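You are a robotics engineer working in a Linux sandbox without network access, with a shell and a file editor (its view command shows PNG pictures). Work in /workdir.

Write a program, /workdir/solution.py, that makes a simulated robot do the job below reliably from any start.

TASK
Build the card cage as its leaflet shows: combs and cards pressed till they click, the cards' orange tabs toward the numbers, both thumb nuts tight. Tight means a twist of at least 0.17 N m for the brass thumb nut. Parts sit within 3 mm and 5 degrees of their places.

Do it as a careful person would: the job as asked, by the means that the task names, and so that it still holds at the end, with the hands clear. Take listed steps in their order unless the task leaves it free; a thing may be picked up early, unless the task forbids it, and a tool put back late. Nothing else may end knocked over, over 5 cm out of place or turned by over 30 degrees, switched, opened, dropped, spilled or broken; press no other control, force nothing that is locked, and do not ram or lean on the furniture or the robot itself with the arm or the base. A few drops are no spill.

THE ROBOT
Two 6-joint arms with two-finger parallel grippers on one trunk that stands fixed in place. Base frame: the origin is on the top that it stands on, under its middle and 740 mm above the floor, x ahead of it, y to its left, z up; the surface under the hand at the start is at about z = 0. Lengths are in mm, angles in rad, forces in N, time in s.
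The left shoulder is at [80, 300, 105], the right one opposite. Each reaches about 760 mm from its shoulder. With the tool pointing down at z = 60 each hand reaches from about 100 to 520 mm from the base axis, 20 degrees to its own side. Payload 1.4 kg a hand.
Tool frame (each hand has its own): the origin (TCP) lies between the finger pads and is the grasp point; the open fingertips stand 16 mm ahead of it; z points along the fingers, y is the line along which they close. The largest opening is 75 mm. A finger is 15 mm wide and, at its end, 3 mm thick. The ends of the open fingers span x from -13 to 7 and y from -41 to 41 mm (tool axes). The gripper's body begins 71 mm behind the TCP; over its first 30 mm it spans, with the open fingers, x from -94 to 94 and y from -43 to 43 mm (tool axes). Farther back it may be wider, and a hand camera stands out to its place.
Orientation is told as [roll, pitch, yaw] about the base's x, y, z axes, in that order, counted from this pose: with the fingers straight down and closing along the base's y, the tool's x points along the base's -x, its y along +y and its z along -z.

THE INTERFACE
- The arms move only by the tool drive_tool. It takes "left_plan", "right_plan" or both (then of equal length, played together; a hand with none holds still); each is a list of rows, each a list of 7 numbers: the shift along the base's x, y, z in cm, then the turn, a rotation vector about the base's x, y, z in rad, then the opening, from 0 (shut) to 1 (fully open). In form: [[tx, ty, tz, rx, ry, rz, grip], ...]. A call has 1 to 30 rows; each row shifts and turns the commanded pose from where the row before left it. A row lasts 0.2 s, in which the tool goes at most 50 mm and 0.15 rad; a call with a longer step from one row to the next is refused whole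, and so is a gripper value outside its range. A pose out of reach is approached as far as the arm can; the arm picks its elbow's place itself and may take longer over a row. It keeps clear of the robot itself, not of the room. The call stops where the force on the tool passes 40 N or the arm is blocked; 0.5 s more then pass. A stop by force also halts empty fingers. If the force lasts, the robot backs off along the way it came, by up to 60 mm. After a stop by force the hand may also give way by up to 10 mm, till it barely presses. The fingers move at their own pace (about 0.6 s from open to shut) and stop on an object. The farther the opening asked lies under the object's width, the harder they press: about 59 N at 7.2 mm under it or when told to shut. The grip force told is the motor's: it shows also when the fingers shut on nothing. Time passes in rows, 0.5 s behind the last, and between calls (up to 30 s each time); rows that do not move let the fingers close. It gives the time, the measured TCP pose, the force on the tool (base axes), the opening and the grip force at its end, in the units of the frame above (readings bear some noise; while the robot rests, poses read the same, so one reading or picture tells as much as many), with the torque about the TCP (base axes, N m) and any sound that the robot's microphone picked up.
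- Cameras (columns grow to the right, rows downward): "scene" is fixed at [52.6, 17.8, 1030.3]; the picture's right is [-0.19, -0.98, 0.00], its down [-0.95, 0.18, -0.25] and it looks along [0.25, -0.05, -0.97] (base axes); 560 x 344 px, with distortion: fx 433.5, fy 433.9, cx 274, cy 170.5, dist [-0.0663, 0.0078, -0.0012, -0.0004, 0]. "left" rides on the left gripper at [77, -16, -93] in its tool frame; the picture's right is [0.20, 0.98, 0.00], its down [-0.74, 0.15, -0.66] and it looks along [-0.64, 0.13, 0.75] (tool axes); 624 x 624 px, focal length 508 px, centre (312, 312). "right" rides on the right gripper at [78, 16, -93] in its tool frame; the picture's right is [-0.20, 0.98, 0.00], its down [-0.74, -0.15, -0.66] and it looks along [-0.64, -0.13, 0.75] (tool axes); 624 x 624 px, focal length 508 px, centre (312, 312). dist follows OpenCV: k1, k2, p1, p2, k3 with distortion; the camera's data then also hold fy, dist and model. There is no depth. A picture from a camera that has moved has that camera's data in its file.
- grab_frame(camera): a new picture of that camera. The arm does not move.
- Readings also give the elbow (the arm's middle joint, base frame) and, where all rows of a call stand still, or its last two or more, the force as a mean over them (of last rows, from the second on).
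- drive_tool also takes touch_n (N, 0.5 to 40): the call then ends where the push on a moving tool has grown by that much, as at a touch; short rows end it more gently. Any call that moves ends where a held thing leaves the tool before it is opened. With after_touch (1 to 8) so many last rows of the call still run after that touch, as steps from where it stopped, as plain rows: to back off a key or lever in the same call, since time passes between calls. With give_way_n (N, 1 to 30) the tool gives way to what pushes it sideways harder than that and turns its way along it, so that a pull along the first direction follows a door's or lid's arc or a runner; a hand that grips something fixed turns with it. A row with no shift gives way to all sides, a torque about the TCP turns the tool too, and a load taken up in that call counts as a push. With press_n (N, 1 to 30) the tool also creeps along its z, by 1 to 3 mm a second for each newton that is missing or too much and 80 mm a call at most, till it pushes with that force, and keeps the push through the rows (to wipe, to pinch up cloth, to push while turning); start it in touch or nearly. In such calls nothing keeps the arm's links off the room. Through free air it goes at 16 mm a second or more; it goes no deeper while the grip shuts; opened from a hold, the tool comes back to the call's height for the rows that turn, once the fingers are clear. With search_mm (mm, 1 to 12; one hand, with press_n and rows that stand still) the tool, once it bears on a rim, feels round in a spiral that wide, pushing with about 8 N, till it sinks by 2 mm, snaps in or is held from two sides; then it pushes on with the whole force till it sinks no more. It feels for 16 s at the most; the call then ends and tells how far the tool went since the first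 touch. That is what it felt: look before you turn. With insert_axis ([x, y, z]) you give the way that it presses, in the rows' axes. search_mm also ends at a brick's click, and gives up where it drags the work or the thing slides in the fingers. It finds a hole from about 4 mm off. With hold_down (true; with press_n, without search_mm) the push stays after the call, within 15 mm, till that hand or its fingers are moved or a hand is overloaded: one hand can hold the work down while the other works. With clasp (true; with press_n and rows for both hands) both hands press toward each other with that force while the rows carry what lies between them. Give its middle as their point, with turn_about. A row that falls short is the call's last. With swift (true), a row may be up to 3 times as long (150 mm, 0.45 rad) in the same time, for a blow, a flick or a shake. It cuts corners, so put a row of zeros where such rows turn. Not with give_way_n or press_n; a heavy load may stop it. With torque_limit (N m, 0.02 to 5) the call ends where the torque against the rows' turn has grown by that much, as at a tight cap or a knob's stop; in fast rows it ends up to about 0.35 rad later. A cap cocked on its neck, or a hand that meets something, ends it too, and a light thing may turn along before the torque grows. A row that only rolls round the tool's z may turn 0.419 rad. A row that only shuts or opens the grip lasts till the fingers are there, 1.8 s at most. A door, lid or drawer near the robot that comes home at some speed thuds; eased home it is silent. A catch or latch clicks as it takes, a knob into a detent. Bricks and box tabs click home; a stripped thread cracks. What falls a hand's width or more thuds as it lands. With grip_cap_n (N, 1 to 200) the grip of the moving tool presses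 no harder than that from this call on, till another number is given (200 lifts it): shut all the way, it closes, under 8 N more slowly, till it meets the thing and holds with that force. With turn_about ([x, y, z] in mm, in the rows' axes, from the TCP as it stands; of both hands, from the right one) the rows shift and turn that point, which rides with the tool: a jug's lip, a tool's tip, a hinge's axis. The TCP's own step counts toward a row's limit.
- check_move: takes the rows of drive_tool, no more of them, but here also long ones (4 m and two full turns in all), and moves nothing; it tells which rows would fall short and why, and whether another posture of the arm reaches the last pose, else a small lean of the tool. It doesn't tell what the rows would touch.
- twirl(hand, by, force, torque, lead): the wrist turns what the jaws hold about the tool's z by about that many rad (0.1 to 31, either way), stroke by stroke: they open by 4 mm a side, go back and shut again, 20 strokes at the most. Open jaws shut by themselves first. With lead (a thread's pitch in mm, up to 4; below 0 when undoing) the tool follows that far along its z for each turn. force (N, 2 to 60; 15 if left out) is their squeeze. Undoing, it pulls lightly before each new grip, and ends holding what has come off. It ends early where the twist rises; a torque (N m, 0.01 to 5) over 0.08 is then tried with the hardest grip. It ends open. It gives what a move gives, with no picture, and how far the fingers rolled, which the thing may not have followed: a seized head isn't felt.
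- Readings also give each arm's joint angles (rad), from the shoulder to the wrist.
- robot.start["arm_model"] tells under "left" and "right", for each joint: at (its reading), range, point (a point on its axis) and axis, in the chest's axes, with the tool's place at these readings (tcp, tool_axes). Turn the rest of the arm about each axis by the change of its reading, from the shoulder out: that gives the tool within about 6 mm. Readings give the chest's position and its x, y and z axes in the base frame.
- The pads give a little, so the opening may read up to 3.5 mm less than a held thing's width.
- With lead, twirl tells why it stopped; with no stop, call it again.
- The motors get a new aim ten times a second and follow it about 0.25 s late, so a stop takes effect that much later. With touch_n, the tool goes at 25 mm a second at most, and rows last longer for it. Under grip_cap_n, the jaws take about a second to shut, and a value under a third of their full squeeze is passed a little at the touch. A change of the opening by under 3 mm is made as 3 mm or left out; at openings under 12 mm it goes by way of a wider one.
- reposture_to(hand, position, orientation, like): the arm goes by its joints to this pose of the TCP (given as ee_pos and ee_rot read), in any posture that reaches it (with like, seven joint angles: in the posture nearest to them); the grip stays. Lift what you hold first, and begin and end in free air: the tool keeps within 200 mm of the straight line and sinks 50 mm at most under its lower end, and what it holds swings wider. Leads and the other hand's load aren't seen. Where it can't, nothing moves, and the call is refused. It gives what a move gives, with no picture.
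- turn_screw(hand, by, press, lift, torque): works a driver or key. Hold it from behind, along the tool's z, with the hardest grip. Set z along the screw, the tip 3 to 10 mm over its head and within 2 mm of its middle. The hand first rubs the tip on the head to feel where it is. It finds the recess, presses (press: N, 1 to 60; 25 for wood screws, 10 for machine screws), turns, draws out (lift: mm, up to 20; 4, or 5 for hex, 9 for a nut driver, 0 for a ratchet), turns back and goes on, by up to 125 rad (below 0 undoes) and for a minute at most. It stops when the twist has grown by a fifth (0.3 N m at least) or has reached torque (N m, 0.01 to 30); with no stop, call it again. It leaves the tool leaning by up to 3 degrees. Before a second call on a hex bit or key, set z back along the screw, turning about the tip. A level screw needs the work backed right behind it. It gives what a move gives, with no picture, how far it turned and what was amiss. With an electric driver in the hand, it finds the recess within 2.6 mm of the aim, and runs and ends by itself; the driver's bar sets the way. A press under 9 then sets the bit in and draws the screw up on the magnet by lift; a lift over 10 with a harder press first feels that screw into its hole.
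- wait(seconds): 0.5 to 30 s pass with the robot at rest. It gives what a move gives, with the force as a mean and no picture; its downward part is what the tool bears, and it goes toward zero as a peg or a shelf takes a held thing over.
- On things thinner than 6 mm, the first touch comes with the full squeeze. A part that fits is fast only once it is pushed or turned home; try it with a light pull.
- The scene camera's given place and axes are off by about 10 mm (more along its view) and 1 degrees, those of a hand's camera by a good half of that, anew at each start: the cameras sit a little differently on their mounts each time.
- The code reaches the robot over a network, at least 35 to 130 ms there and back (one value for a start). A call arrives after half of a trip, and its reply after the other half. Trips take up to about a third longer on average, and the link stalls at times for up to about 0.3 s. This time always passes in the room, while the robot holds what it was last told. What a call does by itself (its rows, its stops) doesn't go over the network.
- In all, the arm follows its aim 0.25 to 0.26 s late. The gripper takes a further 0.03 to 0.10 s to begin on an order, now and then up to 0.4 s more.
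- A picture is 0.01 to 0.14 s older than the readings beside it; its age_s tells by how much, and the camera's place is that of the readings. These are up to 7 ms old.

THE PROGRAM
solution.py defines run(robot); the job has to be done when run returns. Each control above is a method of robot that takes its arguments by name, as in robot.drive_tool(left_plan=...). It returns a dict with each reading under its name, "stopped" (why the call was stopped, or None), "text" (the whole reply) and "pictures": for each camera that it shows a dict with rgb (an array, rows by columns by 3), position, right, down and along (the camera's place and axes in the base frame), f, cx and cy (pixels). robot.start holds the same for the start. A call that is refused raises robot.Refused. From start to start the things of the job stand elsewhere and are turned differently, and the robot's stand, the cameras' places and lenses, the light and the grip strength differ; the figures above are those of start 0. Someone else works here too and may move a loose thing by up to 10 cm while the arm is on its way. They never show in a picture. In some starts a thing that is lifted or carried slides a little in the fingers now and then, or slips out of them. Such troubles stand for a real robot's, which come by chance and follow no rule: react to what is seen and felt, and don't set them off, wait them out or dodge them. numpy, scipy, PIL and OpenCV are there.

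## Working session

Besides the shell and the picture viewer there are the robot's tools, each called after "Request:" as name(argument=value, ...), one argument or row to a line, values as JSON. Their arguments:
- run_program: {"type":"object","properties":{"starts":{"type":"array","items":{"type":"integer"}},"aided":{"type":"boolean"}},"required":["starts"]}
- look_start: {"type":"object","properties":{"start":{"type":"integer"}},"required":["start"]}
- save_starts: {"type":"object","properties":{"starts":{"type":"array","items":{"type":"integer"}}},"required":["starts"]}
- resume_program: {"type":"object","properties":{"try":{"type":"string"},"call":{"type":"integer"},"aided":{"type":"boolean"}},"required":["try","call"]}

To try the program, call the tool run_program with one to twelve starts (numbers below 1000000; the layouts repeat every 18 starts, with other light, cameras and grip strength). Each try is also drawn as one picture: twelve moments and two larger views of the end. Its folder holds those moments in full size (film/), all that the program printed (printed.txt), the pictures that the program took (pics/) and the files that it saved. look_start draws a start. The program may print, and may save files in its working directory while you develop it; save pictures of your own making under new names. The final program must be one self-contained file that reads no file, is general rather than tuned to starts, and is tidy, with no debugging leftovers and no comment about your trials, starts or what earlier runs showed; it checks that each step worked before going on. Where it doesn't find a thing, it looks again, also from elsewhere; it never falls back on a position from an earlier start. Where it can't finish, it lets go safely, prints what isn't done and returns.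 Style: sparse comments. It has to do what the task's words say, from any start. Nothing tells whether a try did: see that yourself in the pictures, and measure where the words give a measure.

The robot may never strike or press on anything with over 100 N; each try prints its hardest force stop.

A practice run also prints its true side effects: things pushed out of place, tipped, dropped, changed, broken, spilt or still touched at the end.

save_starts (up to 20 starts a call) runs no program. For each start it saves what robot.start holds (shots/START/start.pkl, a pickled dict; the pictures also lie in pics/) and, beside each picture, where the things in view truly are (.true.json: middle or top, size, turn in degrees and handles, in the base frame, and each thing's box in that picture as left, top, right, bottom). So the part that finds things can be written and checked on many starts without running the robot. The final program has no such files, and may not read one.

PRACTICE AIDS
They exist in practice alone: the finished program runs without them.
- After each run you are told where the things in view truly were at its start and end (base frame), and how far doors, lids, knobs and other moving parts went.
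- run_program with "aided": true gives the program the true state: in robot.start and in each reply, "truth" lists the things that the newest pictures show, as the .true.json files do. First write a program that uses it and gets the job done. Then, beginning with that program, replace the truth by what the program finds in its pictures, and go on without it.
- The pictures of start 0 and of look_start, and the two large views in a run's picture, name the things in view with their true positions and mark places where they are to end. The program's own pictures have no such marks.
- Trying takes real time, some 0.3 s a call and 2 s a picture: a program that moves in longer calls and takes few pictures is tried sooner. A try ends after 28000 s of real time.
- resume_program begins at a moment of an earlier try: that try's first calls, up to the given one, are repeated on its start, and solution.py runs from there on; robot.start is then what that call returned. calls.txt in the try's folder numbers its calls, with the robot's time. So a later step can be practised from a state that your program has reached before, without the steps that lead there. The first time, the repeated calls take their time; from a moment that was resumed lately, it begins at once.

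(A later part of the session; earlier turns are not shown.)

Request:
run_program(
  starts=[75,78,62,64,66,67,70,71],
  aided=true,
)

```text
start 75: the program ran to its end; ended at 1299 s after 753 calls; force stops 1, the hardest at 45 N; side effects: none; picture: runs/050_start75/film.png
truly, at the start (base frame, mm): spacer pillar middle [203.0, -220.0, 38.0], turned -90.0 degrees; spacer pillar middle [203.0, -275.0, 38.0], turned -90.0 degrees; locking bar middle [96.0, -16.0, 12.0], turned -79.0 degrees; guide comb middle [395.0, 163.0, 6.0], turned 93.0 degrees; guide comb middle [155.0, -57.0, 18.0], turned -90.0 degrees; power card middle [318.0, -341.0, 37.0], turned -90.0 degrees; processor card middle [318.0, 129.0, 37.0], turned -90.0 degrees; memory card middle [318.0, 219.0, 37.0], turned -90.0 degrees; memory card middle [318.0, -251.0, 37.0], turned -90.0 degrees; video card middle [188.0, 139.0, 37.0], turned -90.0 degrees; sound card middle [318.0, 174.0, 37.0], turned -90.0 degrees; port card middle [318.0, -296.0, 37.0], turned -90.0 degrees; brass thumb nut middle [411.0, -350.0, 7.0], turned -140.0 degrees; scrap tray middle [298.0, 365.0, 11.0], turned -90.0 degrees; steel thumb nut middle [274.0, 524.0, 76.0], turned -90.0 degrees; leaflet middle [527.0, -60.0, 133.0], turned -90.0 degrees
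truly, at the end (base frame, mm): spacer pillar middle [318.0, -184.0, 46.0], turned -60.0 degrees; spacer pillar middle [318.0, 64.0, 46.0], turned -60.0 degrees; locking bar middle [318.0, -60.0, 85.0], turned -90.0 degrees; guide comb middle [277.0, -60.0, 30.0], turned 90.0 degrees; guide comb middle [359.0, -60.0, 30.0], turned -90.0 degrees; power card middle [318.0, 23.0, 49.0], turned -90.0 degrees; processor card middle [318.0, -5.0, 49.0], turned -90.0 degrees; memory card middle [318.0, -33.0, 49.0], turned -90.0 degrees; memory card middle [318.0, -61.0, 49.0], turned -90.0 degrees; video card middle [318.0, -88.0, 49.0], turned -90.0 degrees; sound card middle [317.0, -116.0, 49.0], turned -90.0 degrees; port card middle [318.0, -144.0, 49.0], turned -90.0 degrees; brass thumb nut middle [318.0, 64.0, 100.0], turned -49.0 degrees; brass thumb nut middle [318.0, -184.0, 100.0], turned -105.0 degrees; scrap tray middle [298.0, 365.0, 11.0], turned -90.0 degrees; steel thumb nut middle [274.0, 524.0, 76.0], turned -90.0 degrees
trying again: stopped on the way: stopped in row 1 (right hand): the held thing left the tool; the commanded pose is now the measured one
solution.py:2378: RuntimeWarning: invalid value encountered in arccos
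  share, N = _refine(shape, M, *a, **k); say('    refine', name_of(shape), at(N, shape.middle).round(), 'tilt %.0f share %.2f' % (np.degrees(np.arccos(N[2, 2])), share)); return share, N
trying again: the fingers met something

start 78: the program ran to its end; ended at 1264 s after 830 calls; force stops 0; side effects: none; picture: runs/050_start78/film.png
truly, at the start (base frame, mm): spacer pillar middle [303.0, -220.0, 38.0], turned -90.0 degrees; spacer pillar middle [303.0, -275.0, 38.0], turned -90.0 degrees; locking bar middle [204.0, -69.0, 13.0], turned -86.0 degrees; guide comb middle [306.0, -59.0, 18.0], turned -92.0 degrees; guide comb middle [250.0, -151.0, 18.0], turned -90.0 degrees; power card middle [418.0, -341.0, 37.0], turned -90.0 degrees; processor card middle [418.0, 129.0, 37.0], turned -90.0 degrees; memory card middle [418.0, 219.0, 37.0], turned -90.0 degrees; memory card middle [418.0, -251.0, 37.0], turned -90.0 degrees; video card middle [288.0, 139.0, 37.0], turned -90.0 degrees; sound card middle [418.0, 174.0, 37.0], turned -90.0 degrees; port card middle [418.0, -296.0, 37.0], turned -90.0 degrees; brass thumb nut middle [320.0, 86.0, 7.0], turned -90.0 degrees; brass thumb nut middle [153.0, -205.0, 7.0], turned 100.0 degrees; scrap tray middle [398.0, 365.0, 11.0], turned -90.0 degrees; leaflet middle [583.0, -57.0, 133.0], turned -92.0 degrees
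truly, at the end (base frame, mm): spacer pillar middle [418.0, 64.0, 46.0], turned -52.0 degrees; spacer pillar middle [418.0, -185.0, 46.0], turned -104.0 degrees; locking bar middle [418.0, -60.0, 84.0], turned -90.0 degrees; guide comb middle [377.0, -60.0, 30.0], turned -90.0 degrees; guide comb middle [459.0, -60.0, 30.0], turned -90.0 degrees; power card middle [418.0, 23.0, 49.0], turned -90.0 degrees; processor card middle [418.0, -5.0, 49.0], turned -90.0 degrees; memory card middle [418.0, -32.0, 49.0], turned -90.0 degrees; memory card middle [418.0, -61.0, 49.0], turned -90.0 degrees; video card middle [418.0, -88.0, 49.0], turned -90.0 degrees; sound card middle [418.0, -117.0, 49.0], turned -90.0 degrees; port card middle [418.0, -145.0, 49.0], turned -90.0 degrees; brass thumb nut middle [418.0, -184.0, 100.0], turned -91.0 degrees; brass thumb nut middle [418.0, 64.0, 100.0], turned 159.0 degrees; scrap tray middle [398.0, 365.0, 11.0], turned -90.0 degrees; leaflet middle [583.0, -57.0, 133.0], turned -92.0 degrees
trying again: the yellow card is not home yet
trying again: the nut is not where it was

start 62: the program ran to its end; ended at 1387 s after 872 calls; force stops 0; side effects: none; picture: runs/050_start62/film.png
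truly, at the start (base frame, mm): spacer pillar middle [303.0, -420.0, 38.0], turned -90.0 degrees; spacer pillar middle [303.0, -475.0, 38.0], turned -90.0 degrees; locking bar middle [214.0, -250.0, 13.0], turned -90.0 degrees; guide comb middle [121.0, -495.0, 6.0], turned -27.0 degrees; guide comb middle [295.0, -221.0, 18.0], turned -80.0 degrees; power card middle [418.0, -541.0, 37.0], turned -90.0 degrees; processor card middle [418.0, -71.0, 37.0], turned -90.0 degrees; memory card middle [418.0, 19.0, 37.0], turned -90.0 degrees; memory card middle [418.0, -451.0, 37.0], turned -90.0 degrees; video card middle [288.0, -61.0, 37.0], turned -90.0 degrees; sound card middle [418.0, -26.0, 37.0], turned -90.0 degrees; port card middle [418.0, -496.0, 37.0], turned -90.0 degrees; brass thumb nut middle [139.0, -194.0, 7.0], turned -84.0 degrees; brass thumb nut middle [268.0, -375.0, 7.0], turned -102.0 degrees; steel thumb nut middle [374.0, 324.0, 76.0], turned -90.0 degrees; cooling fan middle [374.0, 380.0, 62.0], turned -90.0 degrees
truly, at the end (base frame, mm): spacer pillar middle [418.0, -136.0, 46.0], turned -48.0 degrees; spacer pillar middle [418.0, -384.0, 46.0], turned -61.0 degrees; locking bar middle [418.0, -260.0, 84.0], turned -90.0 degrees; guide comb middle [459.0, -260.0, 30.0], turned -90.0 degrees; guide comb middle [377.0, -260.0, 30.0], turned -90.0 degrees; power card middle [418.0, -177.0, 49.0], turned -90.0 degrees; processor card middle [418.0, -205.0, 49.0], turned -90.0 degrees; memory card middle [418.0, -261.0, 49.0], turned -90.0 degrees; memory card middle [418.0, -233.0, 49.0], turned -90.0 degrees; video card middle [418.0, -289.0, 49.0], turned -90.0 degrees; sound card middle [418.0, -317.0, 49.0], turned -90.0 degrees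; port card middle [418.0, -345.0, 49.0], turned -90.0 degrees; brass thumb nut middle [418.0, -136.0, 100.0], turned 26.0 degrees; brass thumb nut middle [418.0, -384.0, 100.0], turned -176.0 degrees; steel thumb nut middle [374.0, 324.0, 76.0], turned -90.0 degrees; cooling fan middle [374.0, 380.0, 62.0], turned -90.0 degrees
trying again: stopped on the way: stopped in row 6 (right hand): the held thing left the tool; the commanded pose is now the measured one

start 64: the program ran to its end; ended at 1225 s after 734 calls; force stops 0; side effects: none; picture: runs/050_start64/film.png
truly, at the start (base frame, mm): spacer pillar middle [303.0, -320.0, 38.0], turned -90.0 degrees; spacer pillar middle [303.0, -375.0, 38.0], turned -90.0 degrees; locking bar middle [218.0, -152.0, 13.0], turned -90.0 degrees; guide comb middle [339.0, -167.0, 18.0], turned -94.0 degrees; guide comb middle [278.0, -155.0, 18.0], turned -101.0 degrees; power card middle [418.0, -441.0, 37.0], turned -90.0 degrees; processor card middle [418.0, 29.0, 37.0], turned -90.0 degrees; memory card middle [418.0, -351.0, 37.0], turned -90.0 degrees; video card middle [288.0, 39.0, 37.0], turned -90.0 degrees; sound card middle [418.0, 74.0, 37.0], turned -90.0 degrees; port card middle [418.0, -396.0, 37.0], turned -90.0 degrees; brass thumb nut middle [234.0, -360.0, 7.0], turned 48.0 degrees; brass thumb nut middle [121.0, -239.0, 7.0], turned -49.0 degrees; scrap tray middle [398.0, 265.0, 11.0], turned -90.0 degrees; open console middle [388.0, 480.0, 42.0], turned -90.0 degrees; leaflet middle [617.0, -231.0, 133.0], turned -95.0 degrees
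truly, at the end (base frame, mm): spacer pillar middle [418.0, -36.0, 46.0], turned -49.0 degrees; spacer pillar middle [418.0, -284.0, 46.0], turned -69.0 degrees; locking bar middle [418.0, -160.0, 84.0], turned -90.0 degrees; guide comb middle [377.0, -160.0, 30.0], turned -90.0 degrees; guide comb middle [459.0, -160.0, 30.0], turned -90.0 degrees; power card middle [418.0, -77.0, 49.0], turned -90.0 degrees; processor card middle [418.0, -105.0, 49.0], turned -90.0 degrees; memory card middle [418.0, -161.0, 49.0], turned -90.0 degrees; memory card middle [418.0, -133.0, 49.0], turned -90.0 degrees; video card middle [418.0, -189.0, 49.0], turned -90.0 degrees; sound card middle [418.0, -217.0, 49.0], turned -90.0 degrees; port card middle [418.0, -245.0, 49.0], turned -90.0 degrees; brass thumb nut middle [418.0, -284.0, 100.0], turned 61.0 degrees; brass thumb nut middle [418.0, -36.0, 100.0], turned 38.0 degrees; scrap tray middle [398.0, 265.0, 11.0], turned -90.0 degrees; leaflet middle [617.0, -231.0, 133.0], turned -95.0 degrees
trying again: the green card is not home yet

start 66: the program ran to its end; ended at 1211 s after 820 calls; force stops 0; side effects: none; picture: runs/050_start66/film.png
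truly, at the start (base frame, mm): spacer pillar middle [303.0, -220.0, 38.0], turned -90.0 degrees; spacer pillar middle [303.0, -275.0, 38.0], turned -90.0 degrees; locking bar middle [214.0, -50.0, 13.0], turned -90.0 degrees; guide comb middle [131.0, -109.0, 6.0], turned -70.0 degrees; guide comb middle [271.0, -38.0, 6.0], turned -96.0 degrees; power card middle [418.0, -341.0, 37.0], turned -90.0 degrees; processor card middle [418.0, 129.0, 37.0], turned -90.0 degrees; memory card middle [418.0, 219.0, 37.0], turned -90.0 degrees; memory card middle [418.0, -251.0, 37.0], turned -90.0 degrees; video card middle [288.0, 139.0, 37.0], turned -90.0 degrees; sound card middle [418.0, 174.0, 37.0], turned -90.0 degrees; port card middle [418.0, -296.0, 37.0], turned -90.0 degrees; brass thumb nut middle [439.0, -209.0, 7.0], turned -86.0 degrees; brass thumb nut middle [308.0, -344.0, 7.0], turned 155.0 degrees; scrap tray middle [398.0, 365.0, 11.0], turned -90.0 degrees; steel thumb nut middle [374.0, 524.0, 76.0], turned -90.0 degrees
truly, at the end (base frame, mm): spacer pillar middle [418.0, 64.0, 46.0], turned -33.0 degrees; spacer pillar middle [417.0, -184.0, 46.0], turned -46.0 degrees; locking bar middle [418.0, -60.0, 84.0], turned -90.0 degrees; guide comb middle [459.0, -60.0, 30.0], turned -90.0 degrees; guide comb middle [377.0, -60.0, 30.0], turned 90.0 degrees; power card middle [418.0, 23.0, 49.0], turned -90.0 degrees; processor card middle [418.0, -5.0, 49.0], turned -90.0 degrees; memory card middle [418.0, -32.0, 49.0], turned -90.0 degrees; memory card middle [418.0, -61.0, 49.0], turned -90.0 degrees; video card middle [418.0, -89.0, 49.0], turned -90.0 degrees; sound card middle [418.0, -117.0, 49.0], turned -90.0 degrees; port card middle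 [418.0, -145.0, 49.0], turned -90.0 degrees; brass thumb nut middle [418.0, -184.0, 100.0], turned -85.0 degrees; brass thumb nut middle [418.0, 64.0, 100.0], turned -74.0 degrees; scrap tray middle [398.0, 365.0, 11.0], turned -90.0 degrees; steel thumb nut middle [374.0, 524.0, 76.0], turned -90.0 degrees
trying again: the blue card is not home yet
trying again: the yellow card is not home yet

start 67: the program ran to its end; ended at 1400 s after 906 calls; force stops 0; side effects: none; picture: runs/050_start67/film.png
truly, at the start (base frame, mm): spacer pillar middle [303.0, -220.0, 38.0], turned -90.0 degrees; spacer pillar middle [303.0, -275.0, 38.0], turned -90.0 degrees; locking bar middle [219.0, -49.0, 13.0], turned -88.0 degrees; guide comb middle [409.0, 272.0, 6.0], turned 12.0 degrees; guide comb middle [85.0, -46.0, 6.0], turned 90.0 degrees; power card middle [418.0, -341.0, 37.0], turned -90.0 degrees; processor card middle [418.0, 129.0, 37.0], turned -90.0 degrees; memory card middle [418.0, 219.0, 37.0], turned -90.0 degrees; memory card middle [418.0, -251.0, 37.0], turned -90.0 degrees; sound card middle [418.0, 174.0, 37.0], turned -90.0 degrees; port card middle [418.0, -296.0, 37.0], turned -90.0 degrees; brass thumb nut middle [171.0, -217.0, 7.0], turned -165.0 degrees; brass thumb nut middle [268.0, -101.0, 7.0], turned -74.0 degrees; scrap tray middle [398.0, 365.0, 11.0], turned -90.0 degrees; leaflet middle [584.0, -141.0, 133.0], turned -91.0 degrees; open console middle [388.0, 580.0, 42.0], turned -90.0 degrees
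truly, at the end (base frame, mm): spacer pillar middle [418.0, -184.0, 46.0], turned -104.0 degrees; locking bar middle [418.0, -60.0, 85.0], turned -90.0 degrees; guide comb middle [377.0, -60.0, 30.0], turned 90.0 degrees; guide comb middle [459.0, -60.0, 30.0], turned 90.0 degrees; memory card middle [418.0, -33.0, 49.0], turned -90.0 degrees; memory card middle [418.0, -61.0, 49.0], turned -90.0 degrees; video card middle [418.0, -88.0, 49.0], turned -90.0 degrees; sound card middle [418.0, -117.0, 49.0], turned -90.0 degrees; port card middle [418.0, -145.0, 49.0], turned -90.0 degrees; brass thumb nut middle [418.0, -184.0, 100.0], turned -72.0 degrees; scrap tray middle [398.0, 365.0, 11.0], turned -90.0 degrees; open console middle [388.0, 580.0, 42.0], turned -90.0 degrees; leaflet middle [584.0, -141.0, 133.0], turned -91.0 degrees; leaflet middle [627.0, 580.0, 133.0], turned -90.0 degrees
trying again: the other hand missed the comb
trying again: the yellow card is not home yet
trying again: the white card is not where it was

start 70: the program ran to its end; ended at 1160 s after 759 calls; force stops 0; side effects: none; picture: runs/050_start70/film.png
truly, at the start (base frame, mm): spacer pillar middle [303.0, -220.0, 38.0], turned -90.0 degrees; spacer pillar middle [303.0, -275.0, 38.0], turned -90.0 degrees; locking bar middle [221.0, -66.0, 13.0], turned -88.0 degrees; guide comb middle [319.0, -49.0, 18.0], turned -89.0 degrees; guide comb middle [265.0, 2.0, 18.0], turned -94.0 degrees; power card middle [418.0, -341.0, 37.0], turned -90.0 degrees; processor card middle [418.0, 129.0, 37.0], turned -90.0 degrees; memory card middle [418.0, 219.0, 37.0], turned -90.0 degrees; memory card middle [418.0, -251.0, 37.0], turned -90.0 degrees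; video card middle [288.0, 139.0, 37.0], turned -90.0 degrees; sound card middle [418.0, 174.0, 37.0], turned -90.0 degrees; port card middle [418.0, -296.0, 37.0], turned -90.0 degrees; brass thumb nut middle [172.0, -111.0, 7.0], turned -124.0 degrees; brass thumb nut middle [555.0, -268.0, 7.0], turned -12.0 degrees; scrap tray middle [398.0, 365.0, 11.0], turned -90.0 degrees; open console middle [388.0, 580.0, 42.0], turned -90.0 degrees
truly, at the end (base frame, mm): spacer pillar middle [418.0, 64.0, 46.0], turned -35.0 degrees; spacer pillar middle [418.0, -184.0, 46.0], turned -46.0 degrees; locking bar middle [418.0, -60.0, 85.0], turned -90.0 degrees; guide comb middle [377.0, -60.0, 30.0], turned -90.0 degrees; guide comb middle [459.0, -60.0, 30.0], turned -90.0 degrees; power card middle [418.0, 23.0, 49.0], turned -90.0 degrees; processor card middle [418.0, -4.0, 49.0], turned -90.0 degrees; memory card middle [418.0, -33.0, 49.0], turned -90.0 degrees; memory card middle [418.0, -61.0, 49.0], turned -90.0 degrees; video card middle [417.0, -89.0, 49.0], turned -90.0 degrees; sound card middle [418.0, -117.0, 49.0], turned -90.0 degrees; port card middle [418.0, -145.0, 49.0], turned -90.0 degrees; brass thumb nut middle [418.0, 64.0, 100.0], turned -94.0 degrees; brass thumb nut middle [418.0, -184.0, 100.0], turned -11.0 degrees; scrap tray middle [398.0, 365.0, 11.0], turned -90.0 degrees; leaflet middle [627.0, 580.0, 133.0], turned -90.0 degrees
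trying again: the yellow card is not home yet

start 71: the program ran to its end; ended at 1244 s after 795 calls; force stops 0; side effects: none; picture: runs/050_start71/film.png
truly, at the start (base frame, mm): spacer pillar middle [303.0, -220.0, 38.0], turned -90.0 degrees; spacer pillar middle [303.0, -275.0, 38.0], turned -90.0 degrees; locking bar middle [178.0, -10.0, 4.0], turned -89.0 degrees; guide comb middle [287.0, -63.0, 6.0], turned -92.0 degrees; guide comb middle [258.0, -50.0, 18.0], turned -90.0 degrees; power card middle [418.0, -341.0, 37.0], turned -90.0 degrees; processor card middle [418.0, 129.0, 37.0], turned -90.0 degrees; memory card middle [418.0, 219.0, 37.0], turned -90.0 degrees; memory card middle [418.0, -251.0, 37.0], turned -90.0 degrees; video card middle [288.0, 139.0, 37.0], turned -90.0 degrees; sound card middle [418.0, 174.0, 37.0], turned -90.0 degrees; port card middle [418.0, -296.0, 37.0], turned -90.0 degrees; brass thumb nut middle [365.0, -209.0, 7.0], turned 113.0 degrees; brass thumb nut middle [331.0, -320.0, 7.0], turned 175.0 degrees; scrap tray middle [398.0, 365.0, 11.0], turned -90.0 degrees; steel thumb nut middle [374.0, 524.0, 76.0], turned -90.0 degrees
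truly, at the end (base frame, mm): spacer pillar middle [418.0, 64.0, 46.0], turned -30.0 degrees; spacer pillar middle [418.0, -184.0, 46.0], turned -100.0 degrees; locking bar middle [418.0, -60.0, 84.0], turned -90.0 degrees; guide comb middle [377.0, -60.0, 30.0], turned 90.0 degrees; guide comb middle [459.0, -60.0, 30.0], turned -90.0 degrees; power card middle [418.0, 23.0, 49.0], turned -90.0 degrees; processor card middle [418.0, -4.0, 49.0], turned -90.0 degrees; memory card middle [418.0, -33.0, 49.0], turned -90.0 degrees; memory card middle [418.0, -61.0, 49.0], turned -90.0 degrees; video card middle [418.0, -89.0, 49.0], turned -90.0 degrees; sound card middle [418.0, -117.0, 49.0], turned -90.0 degrees; port card middle [418.0, -145.0, 49.0], turned -90.0 degrees; brass thumb nut middle [418.0, 64.0, 100.0], turned 126.0 degrees; brass thumb nut middle [418.0, -184.0, 100.0], turned -124.0 degrees; scrap tray middle [398.0, 365.0, 11.0], turned -90.0 degrees; cooling fan middle [374.0, 580.0, 62.0], turned -90.0 degrees
trying again: the blue card is not home yet
trying again: the yellow card is not home yet
```

```bash
cd /workdir && ls runs | tail -9 && for r in 050_start75 050_start78 050_start64 050_start66 050_start67 050_start70 050_start71; do echo "== $r"; grep -n "PRINT" runs/$r/dev.txt; done
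```

```text
049_start60
050_start62
050_start64
050_start66
050_start67
050_start70
050_start71
050_start75
050_start78
== 050_start75
178:PRINT trying again: stopped on the way: stopped in row 1 (right hand): the held thing left the tool; the commanded pose is now the measured one
738:PRINT trying again: the fingers met something
== 050_start78
476:PRINT trying again: the yellow card is not home yet
740:PRINT trying again: the nut is not where it was
== 050_start64
460:PRINT trying again: the green card is not home yet
== 050_start66
432:PRINT trying again: the blue card is not home yet
537:PRINT trying again: the yellow card is not home yet
== 050_start67
233:PRINT trying again: the other hand missed the comb
601:PRINT trying again: the yellow card is not home yet
666:PRINT trying again: the white card is not where it was
== 050_start70
489:PRINT trying again: the yellow card is not home yet
== 050_start71
449:PRINT trying again: the blue card is not home yet
558:PRINT trying again: the yellow card is not home yet
```

View /workdir/runs/050_start67/film.png

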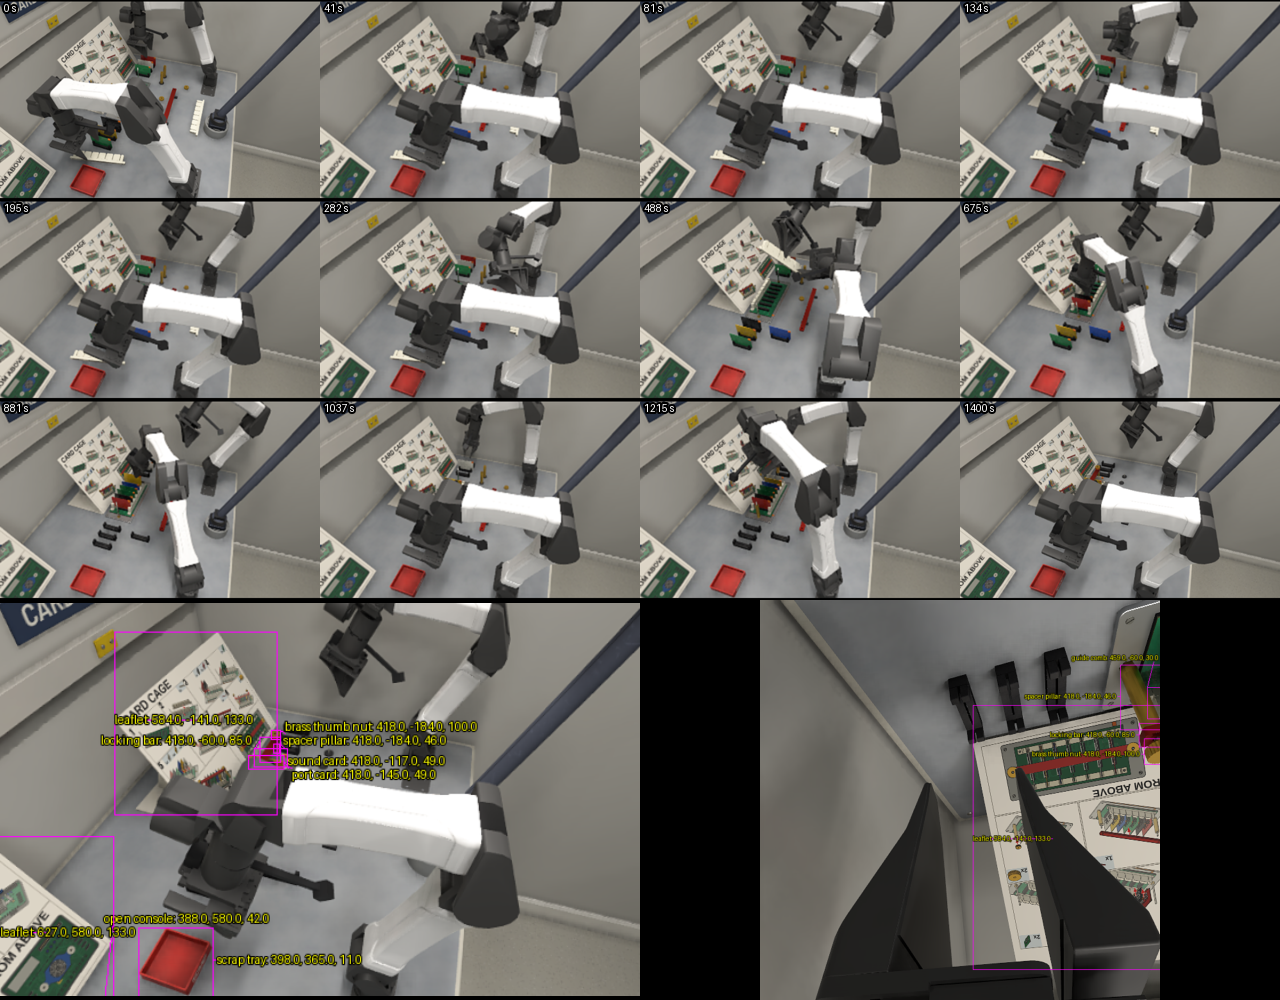

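```bash
cd /workdir && W=190 dev/lg 050_start71 405 475; echo ......; W=190 dev/lg 050_start67 625 700
```

```text
......
```

```bash
cd /workdir && cat dev/lg; sed -n 410,485p runs/050_start71/dev.txt | cut -c1-190; echo ......; sed -n 628,700p runs/050_start67/dev.txt | cut -c1-190
```

```text
#!/bin/bash
# lg RUN [from-regex] [to-regex]
sed -n "/${2:-.}/,/${3:-^ZZZ}/p" /workdir/runs/$1/dev.txt | sed 's/stopped in row \([0-9]*\).*asked;[^]]*\]/touch \1/' | grep -v "^    refine\|^> reach_for\|^< reach_for\|^> fit\|^< fit\|^> recover" | cut -c1-${W:-160}
> take [389] t=702 real=892 blue card [296. 140.  37.] l 0.8 G[-12   0  62] z[ 0.6  0.  -0.8] sp24
> reach_for [390] t=706 real=894 blue card [296. 140.  37.] l 0.8 G[-12   0  62] z[ 0.6  0.  -0.8] sp24
  pic 128 [393] left blue card 76/87 [ 0.9 -1.7 -0.6  0.3 -0.   0.2] cage 
  pic 129 [398] left blue card 70/89 [ 0.9  0.2 -0.3 -0.  -0.1 -0.1] cage 
< reach_for widths [0.6, 13.7] [297.8 138.   35.9]
      truth video card [288.0, 139.0, 37.0] -90.0 1
    refine blue [298. 137.  74.] tilt 1 share 0.76
    refine blue [301. 137.  68.] tilt 5 share 0.79
    refine blue [305. 137.  60.] tilt 6 share 0.69
    refine blue [298. 137.  44.] tilt 1 share 0.33
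    refine blue [291. 137.  76.] tilt 8 share 0.64
    refine blue [300. 136.  78.] tilt 5 share 0.66
    refine blue [285. 138.  75.] tilt 21 share 0.64
    refine blue [310. 136.  80.] tilt 8 share 0.56
  pic 130 [404] left blue card 46/62 [-1.7  0.5  0.2  0.3  0.4  0.6] cage 
< take widths [0.6, 13.7] [296.3 137.1  74. ]
      truth video card [289.0, 138.0, 75.0] -90.0 1
> insert [404] t=724 real=906 left 
  pic 131 [409] right blue card 143/153 [ 2.1  0.3 -1.4  0.6 -0.4 -0.5] cage err [ 0.5  1.4 34.2  0.9 -0.2 -1. ]
  pic 132 [409] left blue card 47/57 [-0.3 -0.5  1.5 -0.4  0.2 -0.1]  err [ 0.2  1.  34.6  0.6 -0.  -1. ]
  pic 133 [412] right blue card 152/169 [-0.   0.3 -0.3  0.1 -0.  -0.1] cage err [-0.2  0.2 26.9  0.1  0.1  0.2]
  pic 134 [412] left blue card 43/56 [-0.9 -0.1  0.1 -0.   0.1  0. ]  err [-0.5 -0.  27.1  0.1  0.1  0.3]
  pic 135 [416] right blue card 121/135 [-0.1 -0.5 -0.1 -0.1  0.1 -0. ] cage err [ 0.4 -0.5 10.2 -0.4 -0.3  0.1]
  pic 136 [416] left blue card 26/37 [ 0.1 -0.   0.2 -0.   0.1 -0. ]  err [ 0.4 -0.5 10.3 -0.4 -0.2  0. ]
> enter [416] t=737 real=923  
   [417] left drive_tool ["stopped in row 6 (left hand): the force on the tool changed by as much as was asked; the commanded pose now lies on the row's line, as far along as th"] [-0.8  2.5
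  pic 137 [419] right blue card 89/106 [-1.  -0.1  0.  -0.1  0.1 -0. ] cage err [ 0.6 -0.2  4.9 -0.3 -0.4 -0.1]
  pic 138 [419] left blue card 31/47 [ 0.1 -0.   0.1 -0.  -0.   0. ]  err [ 0.6 -0.2  4.9 -0.3 -0.4 -0.1]
< enter widths [0.6, 74.8] [427.  -90.   53.9]
      truth video card [419.0, -89.0, 55.0] -90.0 1
> press [419] t=740 real=927 left
    push 10 F [-2.2 -1.1 14.1] T [ 0.   -0.2  -0.01] [-0.5  1.5  1.9  0.3 -0.3 -0.2]
    push 3 F [ 2.  -3.   0.9] T [ 0.   -0.1  -0.02] [-0.5 -0.   5.5  0.1 -0.5 -0.1]
  pic 139 [426] right blue card 91/112 [-0.1 -0.8 -0.4 -0.5 -0.   0. ] cage err [-0.1 -0.8  5.  -0.5 -0.   0. ]
  pic 140 [426] left blue card 68/79 [ 0.4  0.5 -0.3  0.4 -0.2 -0.4] cage err [ 0.3 -0.2  4.7 -0.1 -0.2 -0.3]
< insert widths [13.7, 74.8] [426.8 -90.2  53.8]
      truth video card [419.0, -89.0, 55.0] -90.0 1
< fit TROUBLE the blue card is not home yet
> recover [426] t=748 real=934
PRINT trying again: the blue card is not home yet
> fit [426] t=748 real=934 blue card [427. -90.  54.] 
> take [426] t=748 real=934 blue card [427. -90.  54.] r 0.5 G[-7  0 62] z[ 0.3  0.  -0.9] sp14
> reach_for [427] t=753 real=936 blue card [427. -90.  54.] r 0.5 G[-7  0 62] z[ 0.3  0.  -0.9] sp14
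  pic 141 [430] right blue card 90/118 [-0.6  0.3  0.   0.3  0.4 -0.1] cage err [-0.3  0.1  4.8  0.2  0.2 -0.4]
  pic 142 [435] right blue card 81/114 [ 0.4  0.1  0.7 -0.1 -0.6  0.1] cage err [ 0.   0.1  5.4  0.1 -0.4 -0.3]
< reach_for widths [13.7, 0.6] [426.5 -89.9  54.5]
      truth video card [419.0, -89.0, 55.0] -90.0 1
    refine blue [429. -90.  90.] tilt 1 share 0.58
    refine blue [430. -90.  87.] tilt 2 share 0.59
    refine blue [432. -90.  80.] tilt 5 share 0.57
    refine blue [428. -89.  62.] tilt 1 share 0.33
    refine blue [425. -90.  90.] tilt 3 share 0.53
    refine blue [433. -90.  94.] tilt 15 share 0.40
    refine blue [416. -90.  93.] tilt 28 share 0.43
    refine blue [438. -90.  98.] tilt 29 share 0.40
  pic 143 [441] right blue card 77/138 [ 0.4 -0.2 -0.7 -0.   0.2  0.2] cage err [ 1.8  0.3 42.5  0.2 -0.4  0. ]
< take widths [13.7, 0.6] [428.2 -89.8  91.6]
      truth video card [420.0, -89.0, 93.0] -90.0 1
> insert [441] t=768 real=948 right 
  pic 144 [446] left blue card 152/164 [ 0.7  0.7  0.7  0.4 -0.2 -0.4] cage err [ 0.5 -0.  39.5  0.2 -0.1 -0.4]
  pic 145 [446] right blue card 76/139 [-0.1 -0.7 -0.6 -0.3 -0.2  0.5] cage err [ 0.5 -0.6 38.9 -0.1 -0.3  0.1]
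    refine blue [427. -89.  77.] tilt 0 share 0.80
    refine blue [427. -89.  76.] tilt 1 share 0.78
    refine blue [427. -90.  72.] tilt 0 share 0.77
    refine blue [428. -90.  71.] tilt 2 share 0.76
    refine blue [424. -89.  78.] tilt 0 share 0.73
    refine blue [430. -89.  77.] tilt 1 share 0.78
    refine blue [415. -89.  78.] tilt 29 share 0.19
    refine blue [438. -90.  83.] tilt 28 share 0.24
  pic 146 [452] left blue card 84/88 [ 0.3  0.2 -0.  -0.   0.   0. ] cage err [ 0.4  0.7 28.1  0.1  0.2 -0. ]
  pic 147 [452] right blue card 77/139 [-0.1 -0.1 -0.1 -0.   0.   0. ] cage err [ 0.4  0.7 28.   0.1  0.2 -0. ]
    refine blue [426. -90.  59.] tilt 1 share 0.79
    refine blue [426. -90.  56.] tilt 0 share 0.76
    refine blue [426. -90.  53.] tilt 0 share 0.74
    refine blue [426. -90.  51.] tilt 1 share 0.60
    refine blue [423. -90.  59.] tilt 1 share 0.73
......
    refine yellow [ 422. -114.   77.] tilt 0 share 0.81
    refine yellow [ 410. -114.   76.] tilt 30 share 0.44
    refine yellow [ 430. -114.   81.] tilt 29 share 0.30
  pic 184 [587] left yellow card 92/94 [ 0.2  0.2  0.2 -0.   0.1  0.1] cage err [ 0.2  1.7 27.7  0.  -0.1  0.1]
  pic 185 [587] right yellow card 59/106 [-0.2  0.  -0.3  0.1  0.  -0. ] cage err [ 0.1  1.7 27.4  0.1 -0.   0.1]
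  pic 186 [593] left yellow card 95/97 [ 0.2  0.1  0.7 -0.  -0.1  0. ] cage err [-0.3 -0.5 27.8  0.  -0.1  0.2]
  pic 187 [593] right yellow card 59/106 [-0.2  0.  -0.3  0.   0.  -0. ] cage err [-0.4 -0.5 27.6  0.1 -0.1  0.2]
  pic 188 [599] left yellow card 78/80 [ 0.1  0.   0.1 -0.  -0.1  0. ] cage err [ 0.1  0.1  9.9  0.  -0.1 -0.1]
  pic 189 [599] right yellow card 60/84 [-0.2  0.3 -0.1  0.2  0.1  0.2] cage err [0.  0.3 9.8 0.1 0.  0.1]
> enter [599] t=966 real=1249  
   [600] right drive_tool ["stopped in row 6 (right hand): the force on the tool changed by as much as was asked; the commanded pose now lies on the row's line, as far along as t"] [-0.2  0.
  pic 190 [602] left yellow card 73/75 [-0.2 -0.   0.1 -0.   0.1 -0. ] cage err [ 0.1  0.2  3.7  0.2 -0.   0. ]
  pic 191 [602] right yellow card 48/63 [-0.1 -0.  -0.1 -0.   0.1 -0. ] cage err [0.1 0.1 3.6 0.2 0.  0. ]
< enter widths [75.0, 0.6] [ 420.5 -115.1   52.6]
      truth sound card [418.0, -117.0, 54.0] -90.0 0
> press [602] t=969 real=1252 right
    push 10 F [-0.2 -0.3 11.5] T [0.   0.   0.04] [-0.7  0.4  0.9  0.2  0.3  0.1]
   [604] right drive_tool ['heard: snap'] [ 0.4  0.7 10. ]
    push 16 F [ 0.4  0.7 10. ] T [0.05 0.   0.05] [-1.1 -0.1 -2.3 -0.   0.7  0.2]
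    push 3 F [ 0.5 -0.8  0.8] T [ 0.02 -0.05  0.03] [-1.3  1.3 -1.4  0.1  0.7  0.3]
  pic 192 [610] left yellow card 67/84 [ 0.1  0.1 -0.6 -0.1  0.4  0.2] cage err [ 0.1  0.1 -0.5 -0.1  0.4  0.2]
  pic 193 [610] right yellow card 67/79 [ 0.   0.  -0.2  0.3 -0.1 -0.2] cage err [ 0.2  0.1 -0.7  0.1  0.3  0. ]
< insert widths [75.0, 13.6] [ 420.7 -115.    48.3]
      truth sound card [418.0, -117.0, 49.0] -90.0 0
CHECKPOINT 7 call 610 time 978.4
real time 1260 cpu 214
> fit [610] t=978 real=1260 white card [ 515. -349.   37.] 
> take [610] t=978 real=1261 white card [ 515. -349.   37.] r 1.0 G[36  0 62] z[-0.6  0.  -0.8] sp24
> reach_for [611] t=984 real=1263 white card [ 515. -349.   37.] r 1.0 G[36  0 62] z[-0.6  0.  -0.8] sp24
  pic 194 [614] right white card 41/65 [ 0.1  0.2  0.1 -1.4  0.1 -1.9]  
  pic 195 [620] right white card 18/29 [ 2.1  1.1  0.5 -0.5  0.7 -0.3]  
< reach_for widths [75.0, 0.0] [ 517.7 -347.1   37.3]
      truth port card [418.0, -296.0, 37.0] -90.0 1
> lose [624] t=997 real=1271 white card [ 518. -347.   37.]
< lose TROUBLE the white card is not where it was
< take TROUBLE the white card is not where it was
< fit TROUBLE the white card is not where it was
> recover [624] t=997 real=1271
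PRINT trying again: the white card is not where it was
> fit [627] t=1001 real=1272 white card [ 518. -347.   37.] 
> seek [627] t=1001 real=1272 white card [ 518. -347.   37.]
  pic 196 [631] right cage None  
  pic 197 [633] right cage 147/177 [-0.5 -3.1 -2.1 -0.3  0.1 -0. ]  
  pic 198 [635] right cage None  
    refine white [ 422. -295.   40.] tilt 5 share 0.90
    refine white [ 421. -295.   36.] tilt 0 share 0.90
    refine white [ 422. -295.   40.] tilt 90 share 0.29
  HUNT white card views 196 198 patch 394.0 -423.0 642.0 -223.0 -> 0.90 [ 421. -295.   36.] tilt 0 truth {(418.0, -296.0, 37.0): 1} cpu 4
  pic 199 [637] right cage 128/143 [-0.6  0.8 -1.2 -0.1  0.   0.1]  
  pic 200 [639] right cage None  
  pic 201 [641] right cage None  
    refine white [ 421. -295.   35.] tilt 1 share 0.87
    refine white [ 421. -295.   35.] tilt 1 share 0.87
    refine white [ 421. -295.   35.] tilt 90 share 0.31
  HUNT white card views 196 201 patch 327.0 -389.0 515.0 -201.0 -> 0.87 [ 421. -295.   35.] tilt 1 truth {(418.0, -296.0, 37.0): 1} cpu 7
> take [641] t=1029 real=1304 white card [ 421. -295.   35.] r 0.3 G[-7  0 62] z[ 0.3  0.  -0.9] sp24
> reach_for [641] t=1029 real=1304 white card [ 421. -295.   35.] r 0.3 G[-7  0 62] z[ 0.3  0.  -0.9] sp24
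  pic 202 [644] right white card 151/152 [-0.8  0.  -0.4 -0.2  0.   0.1]  
  pic 203 [649] right white card 151/172 [ 0.1 -1.4  0.  -0.2 -0.1 -0.2]  
< reach_for widths [75.0, 0.6] [ 420.2 -295.7   34.9]
      truth port card [418.0, -296.0, 37.0] -90.0 1
  pic 204 [657] right white card 104/122 [-0.7 -0.1 -1.3 -0.   0.9  0.2]  
< take widths [75.0, 0.6] [ 422.5 -295.5   71.7]
      truth port card [419.0, -296.0, 75.0] -90.0 1
> examine [657] t=1053 real=1324 white card [ 423. -296.   72.]
  HUNT white card views 205 208 patch 182.0 -180.0 340.0 -22.0 -> 0.00 [-0. -1. 32.] tilt 0 truth {} cpu 5
    refine white [ 262. -100.  198.] tilt 12 share 0.71
    refine white [ 263. -100.  195.] tilt 11 share 0.73
    refine white [ 261. -101.  179.] tilt 13 share 0.44
    refine white [ 261. -102.  169.] tilt 13 share 0.39
    refine white [ 256. -105.  194.] tilt 3 share 0.52
    refine white [266. -98. 200.] tilt 14 share 0.57
    refine white [ 249. -109.  201.] tilt 9 share 0.50
```

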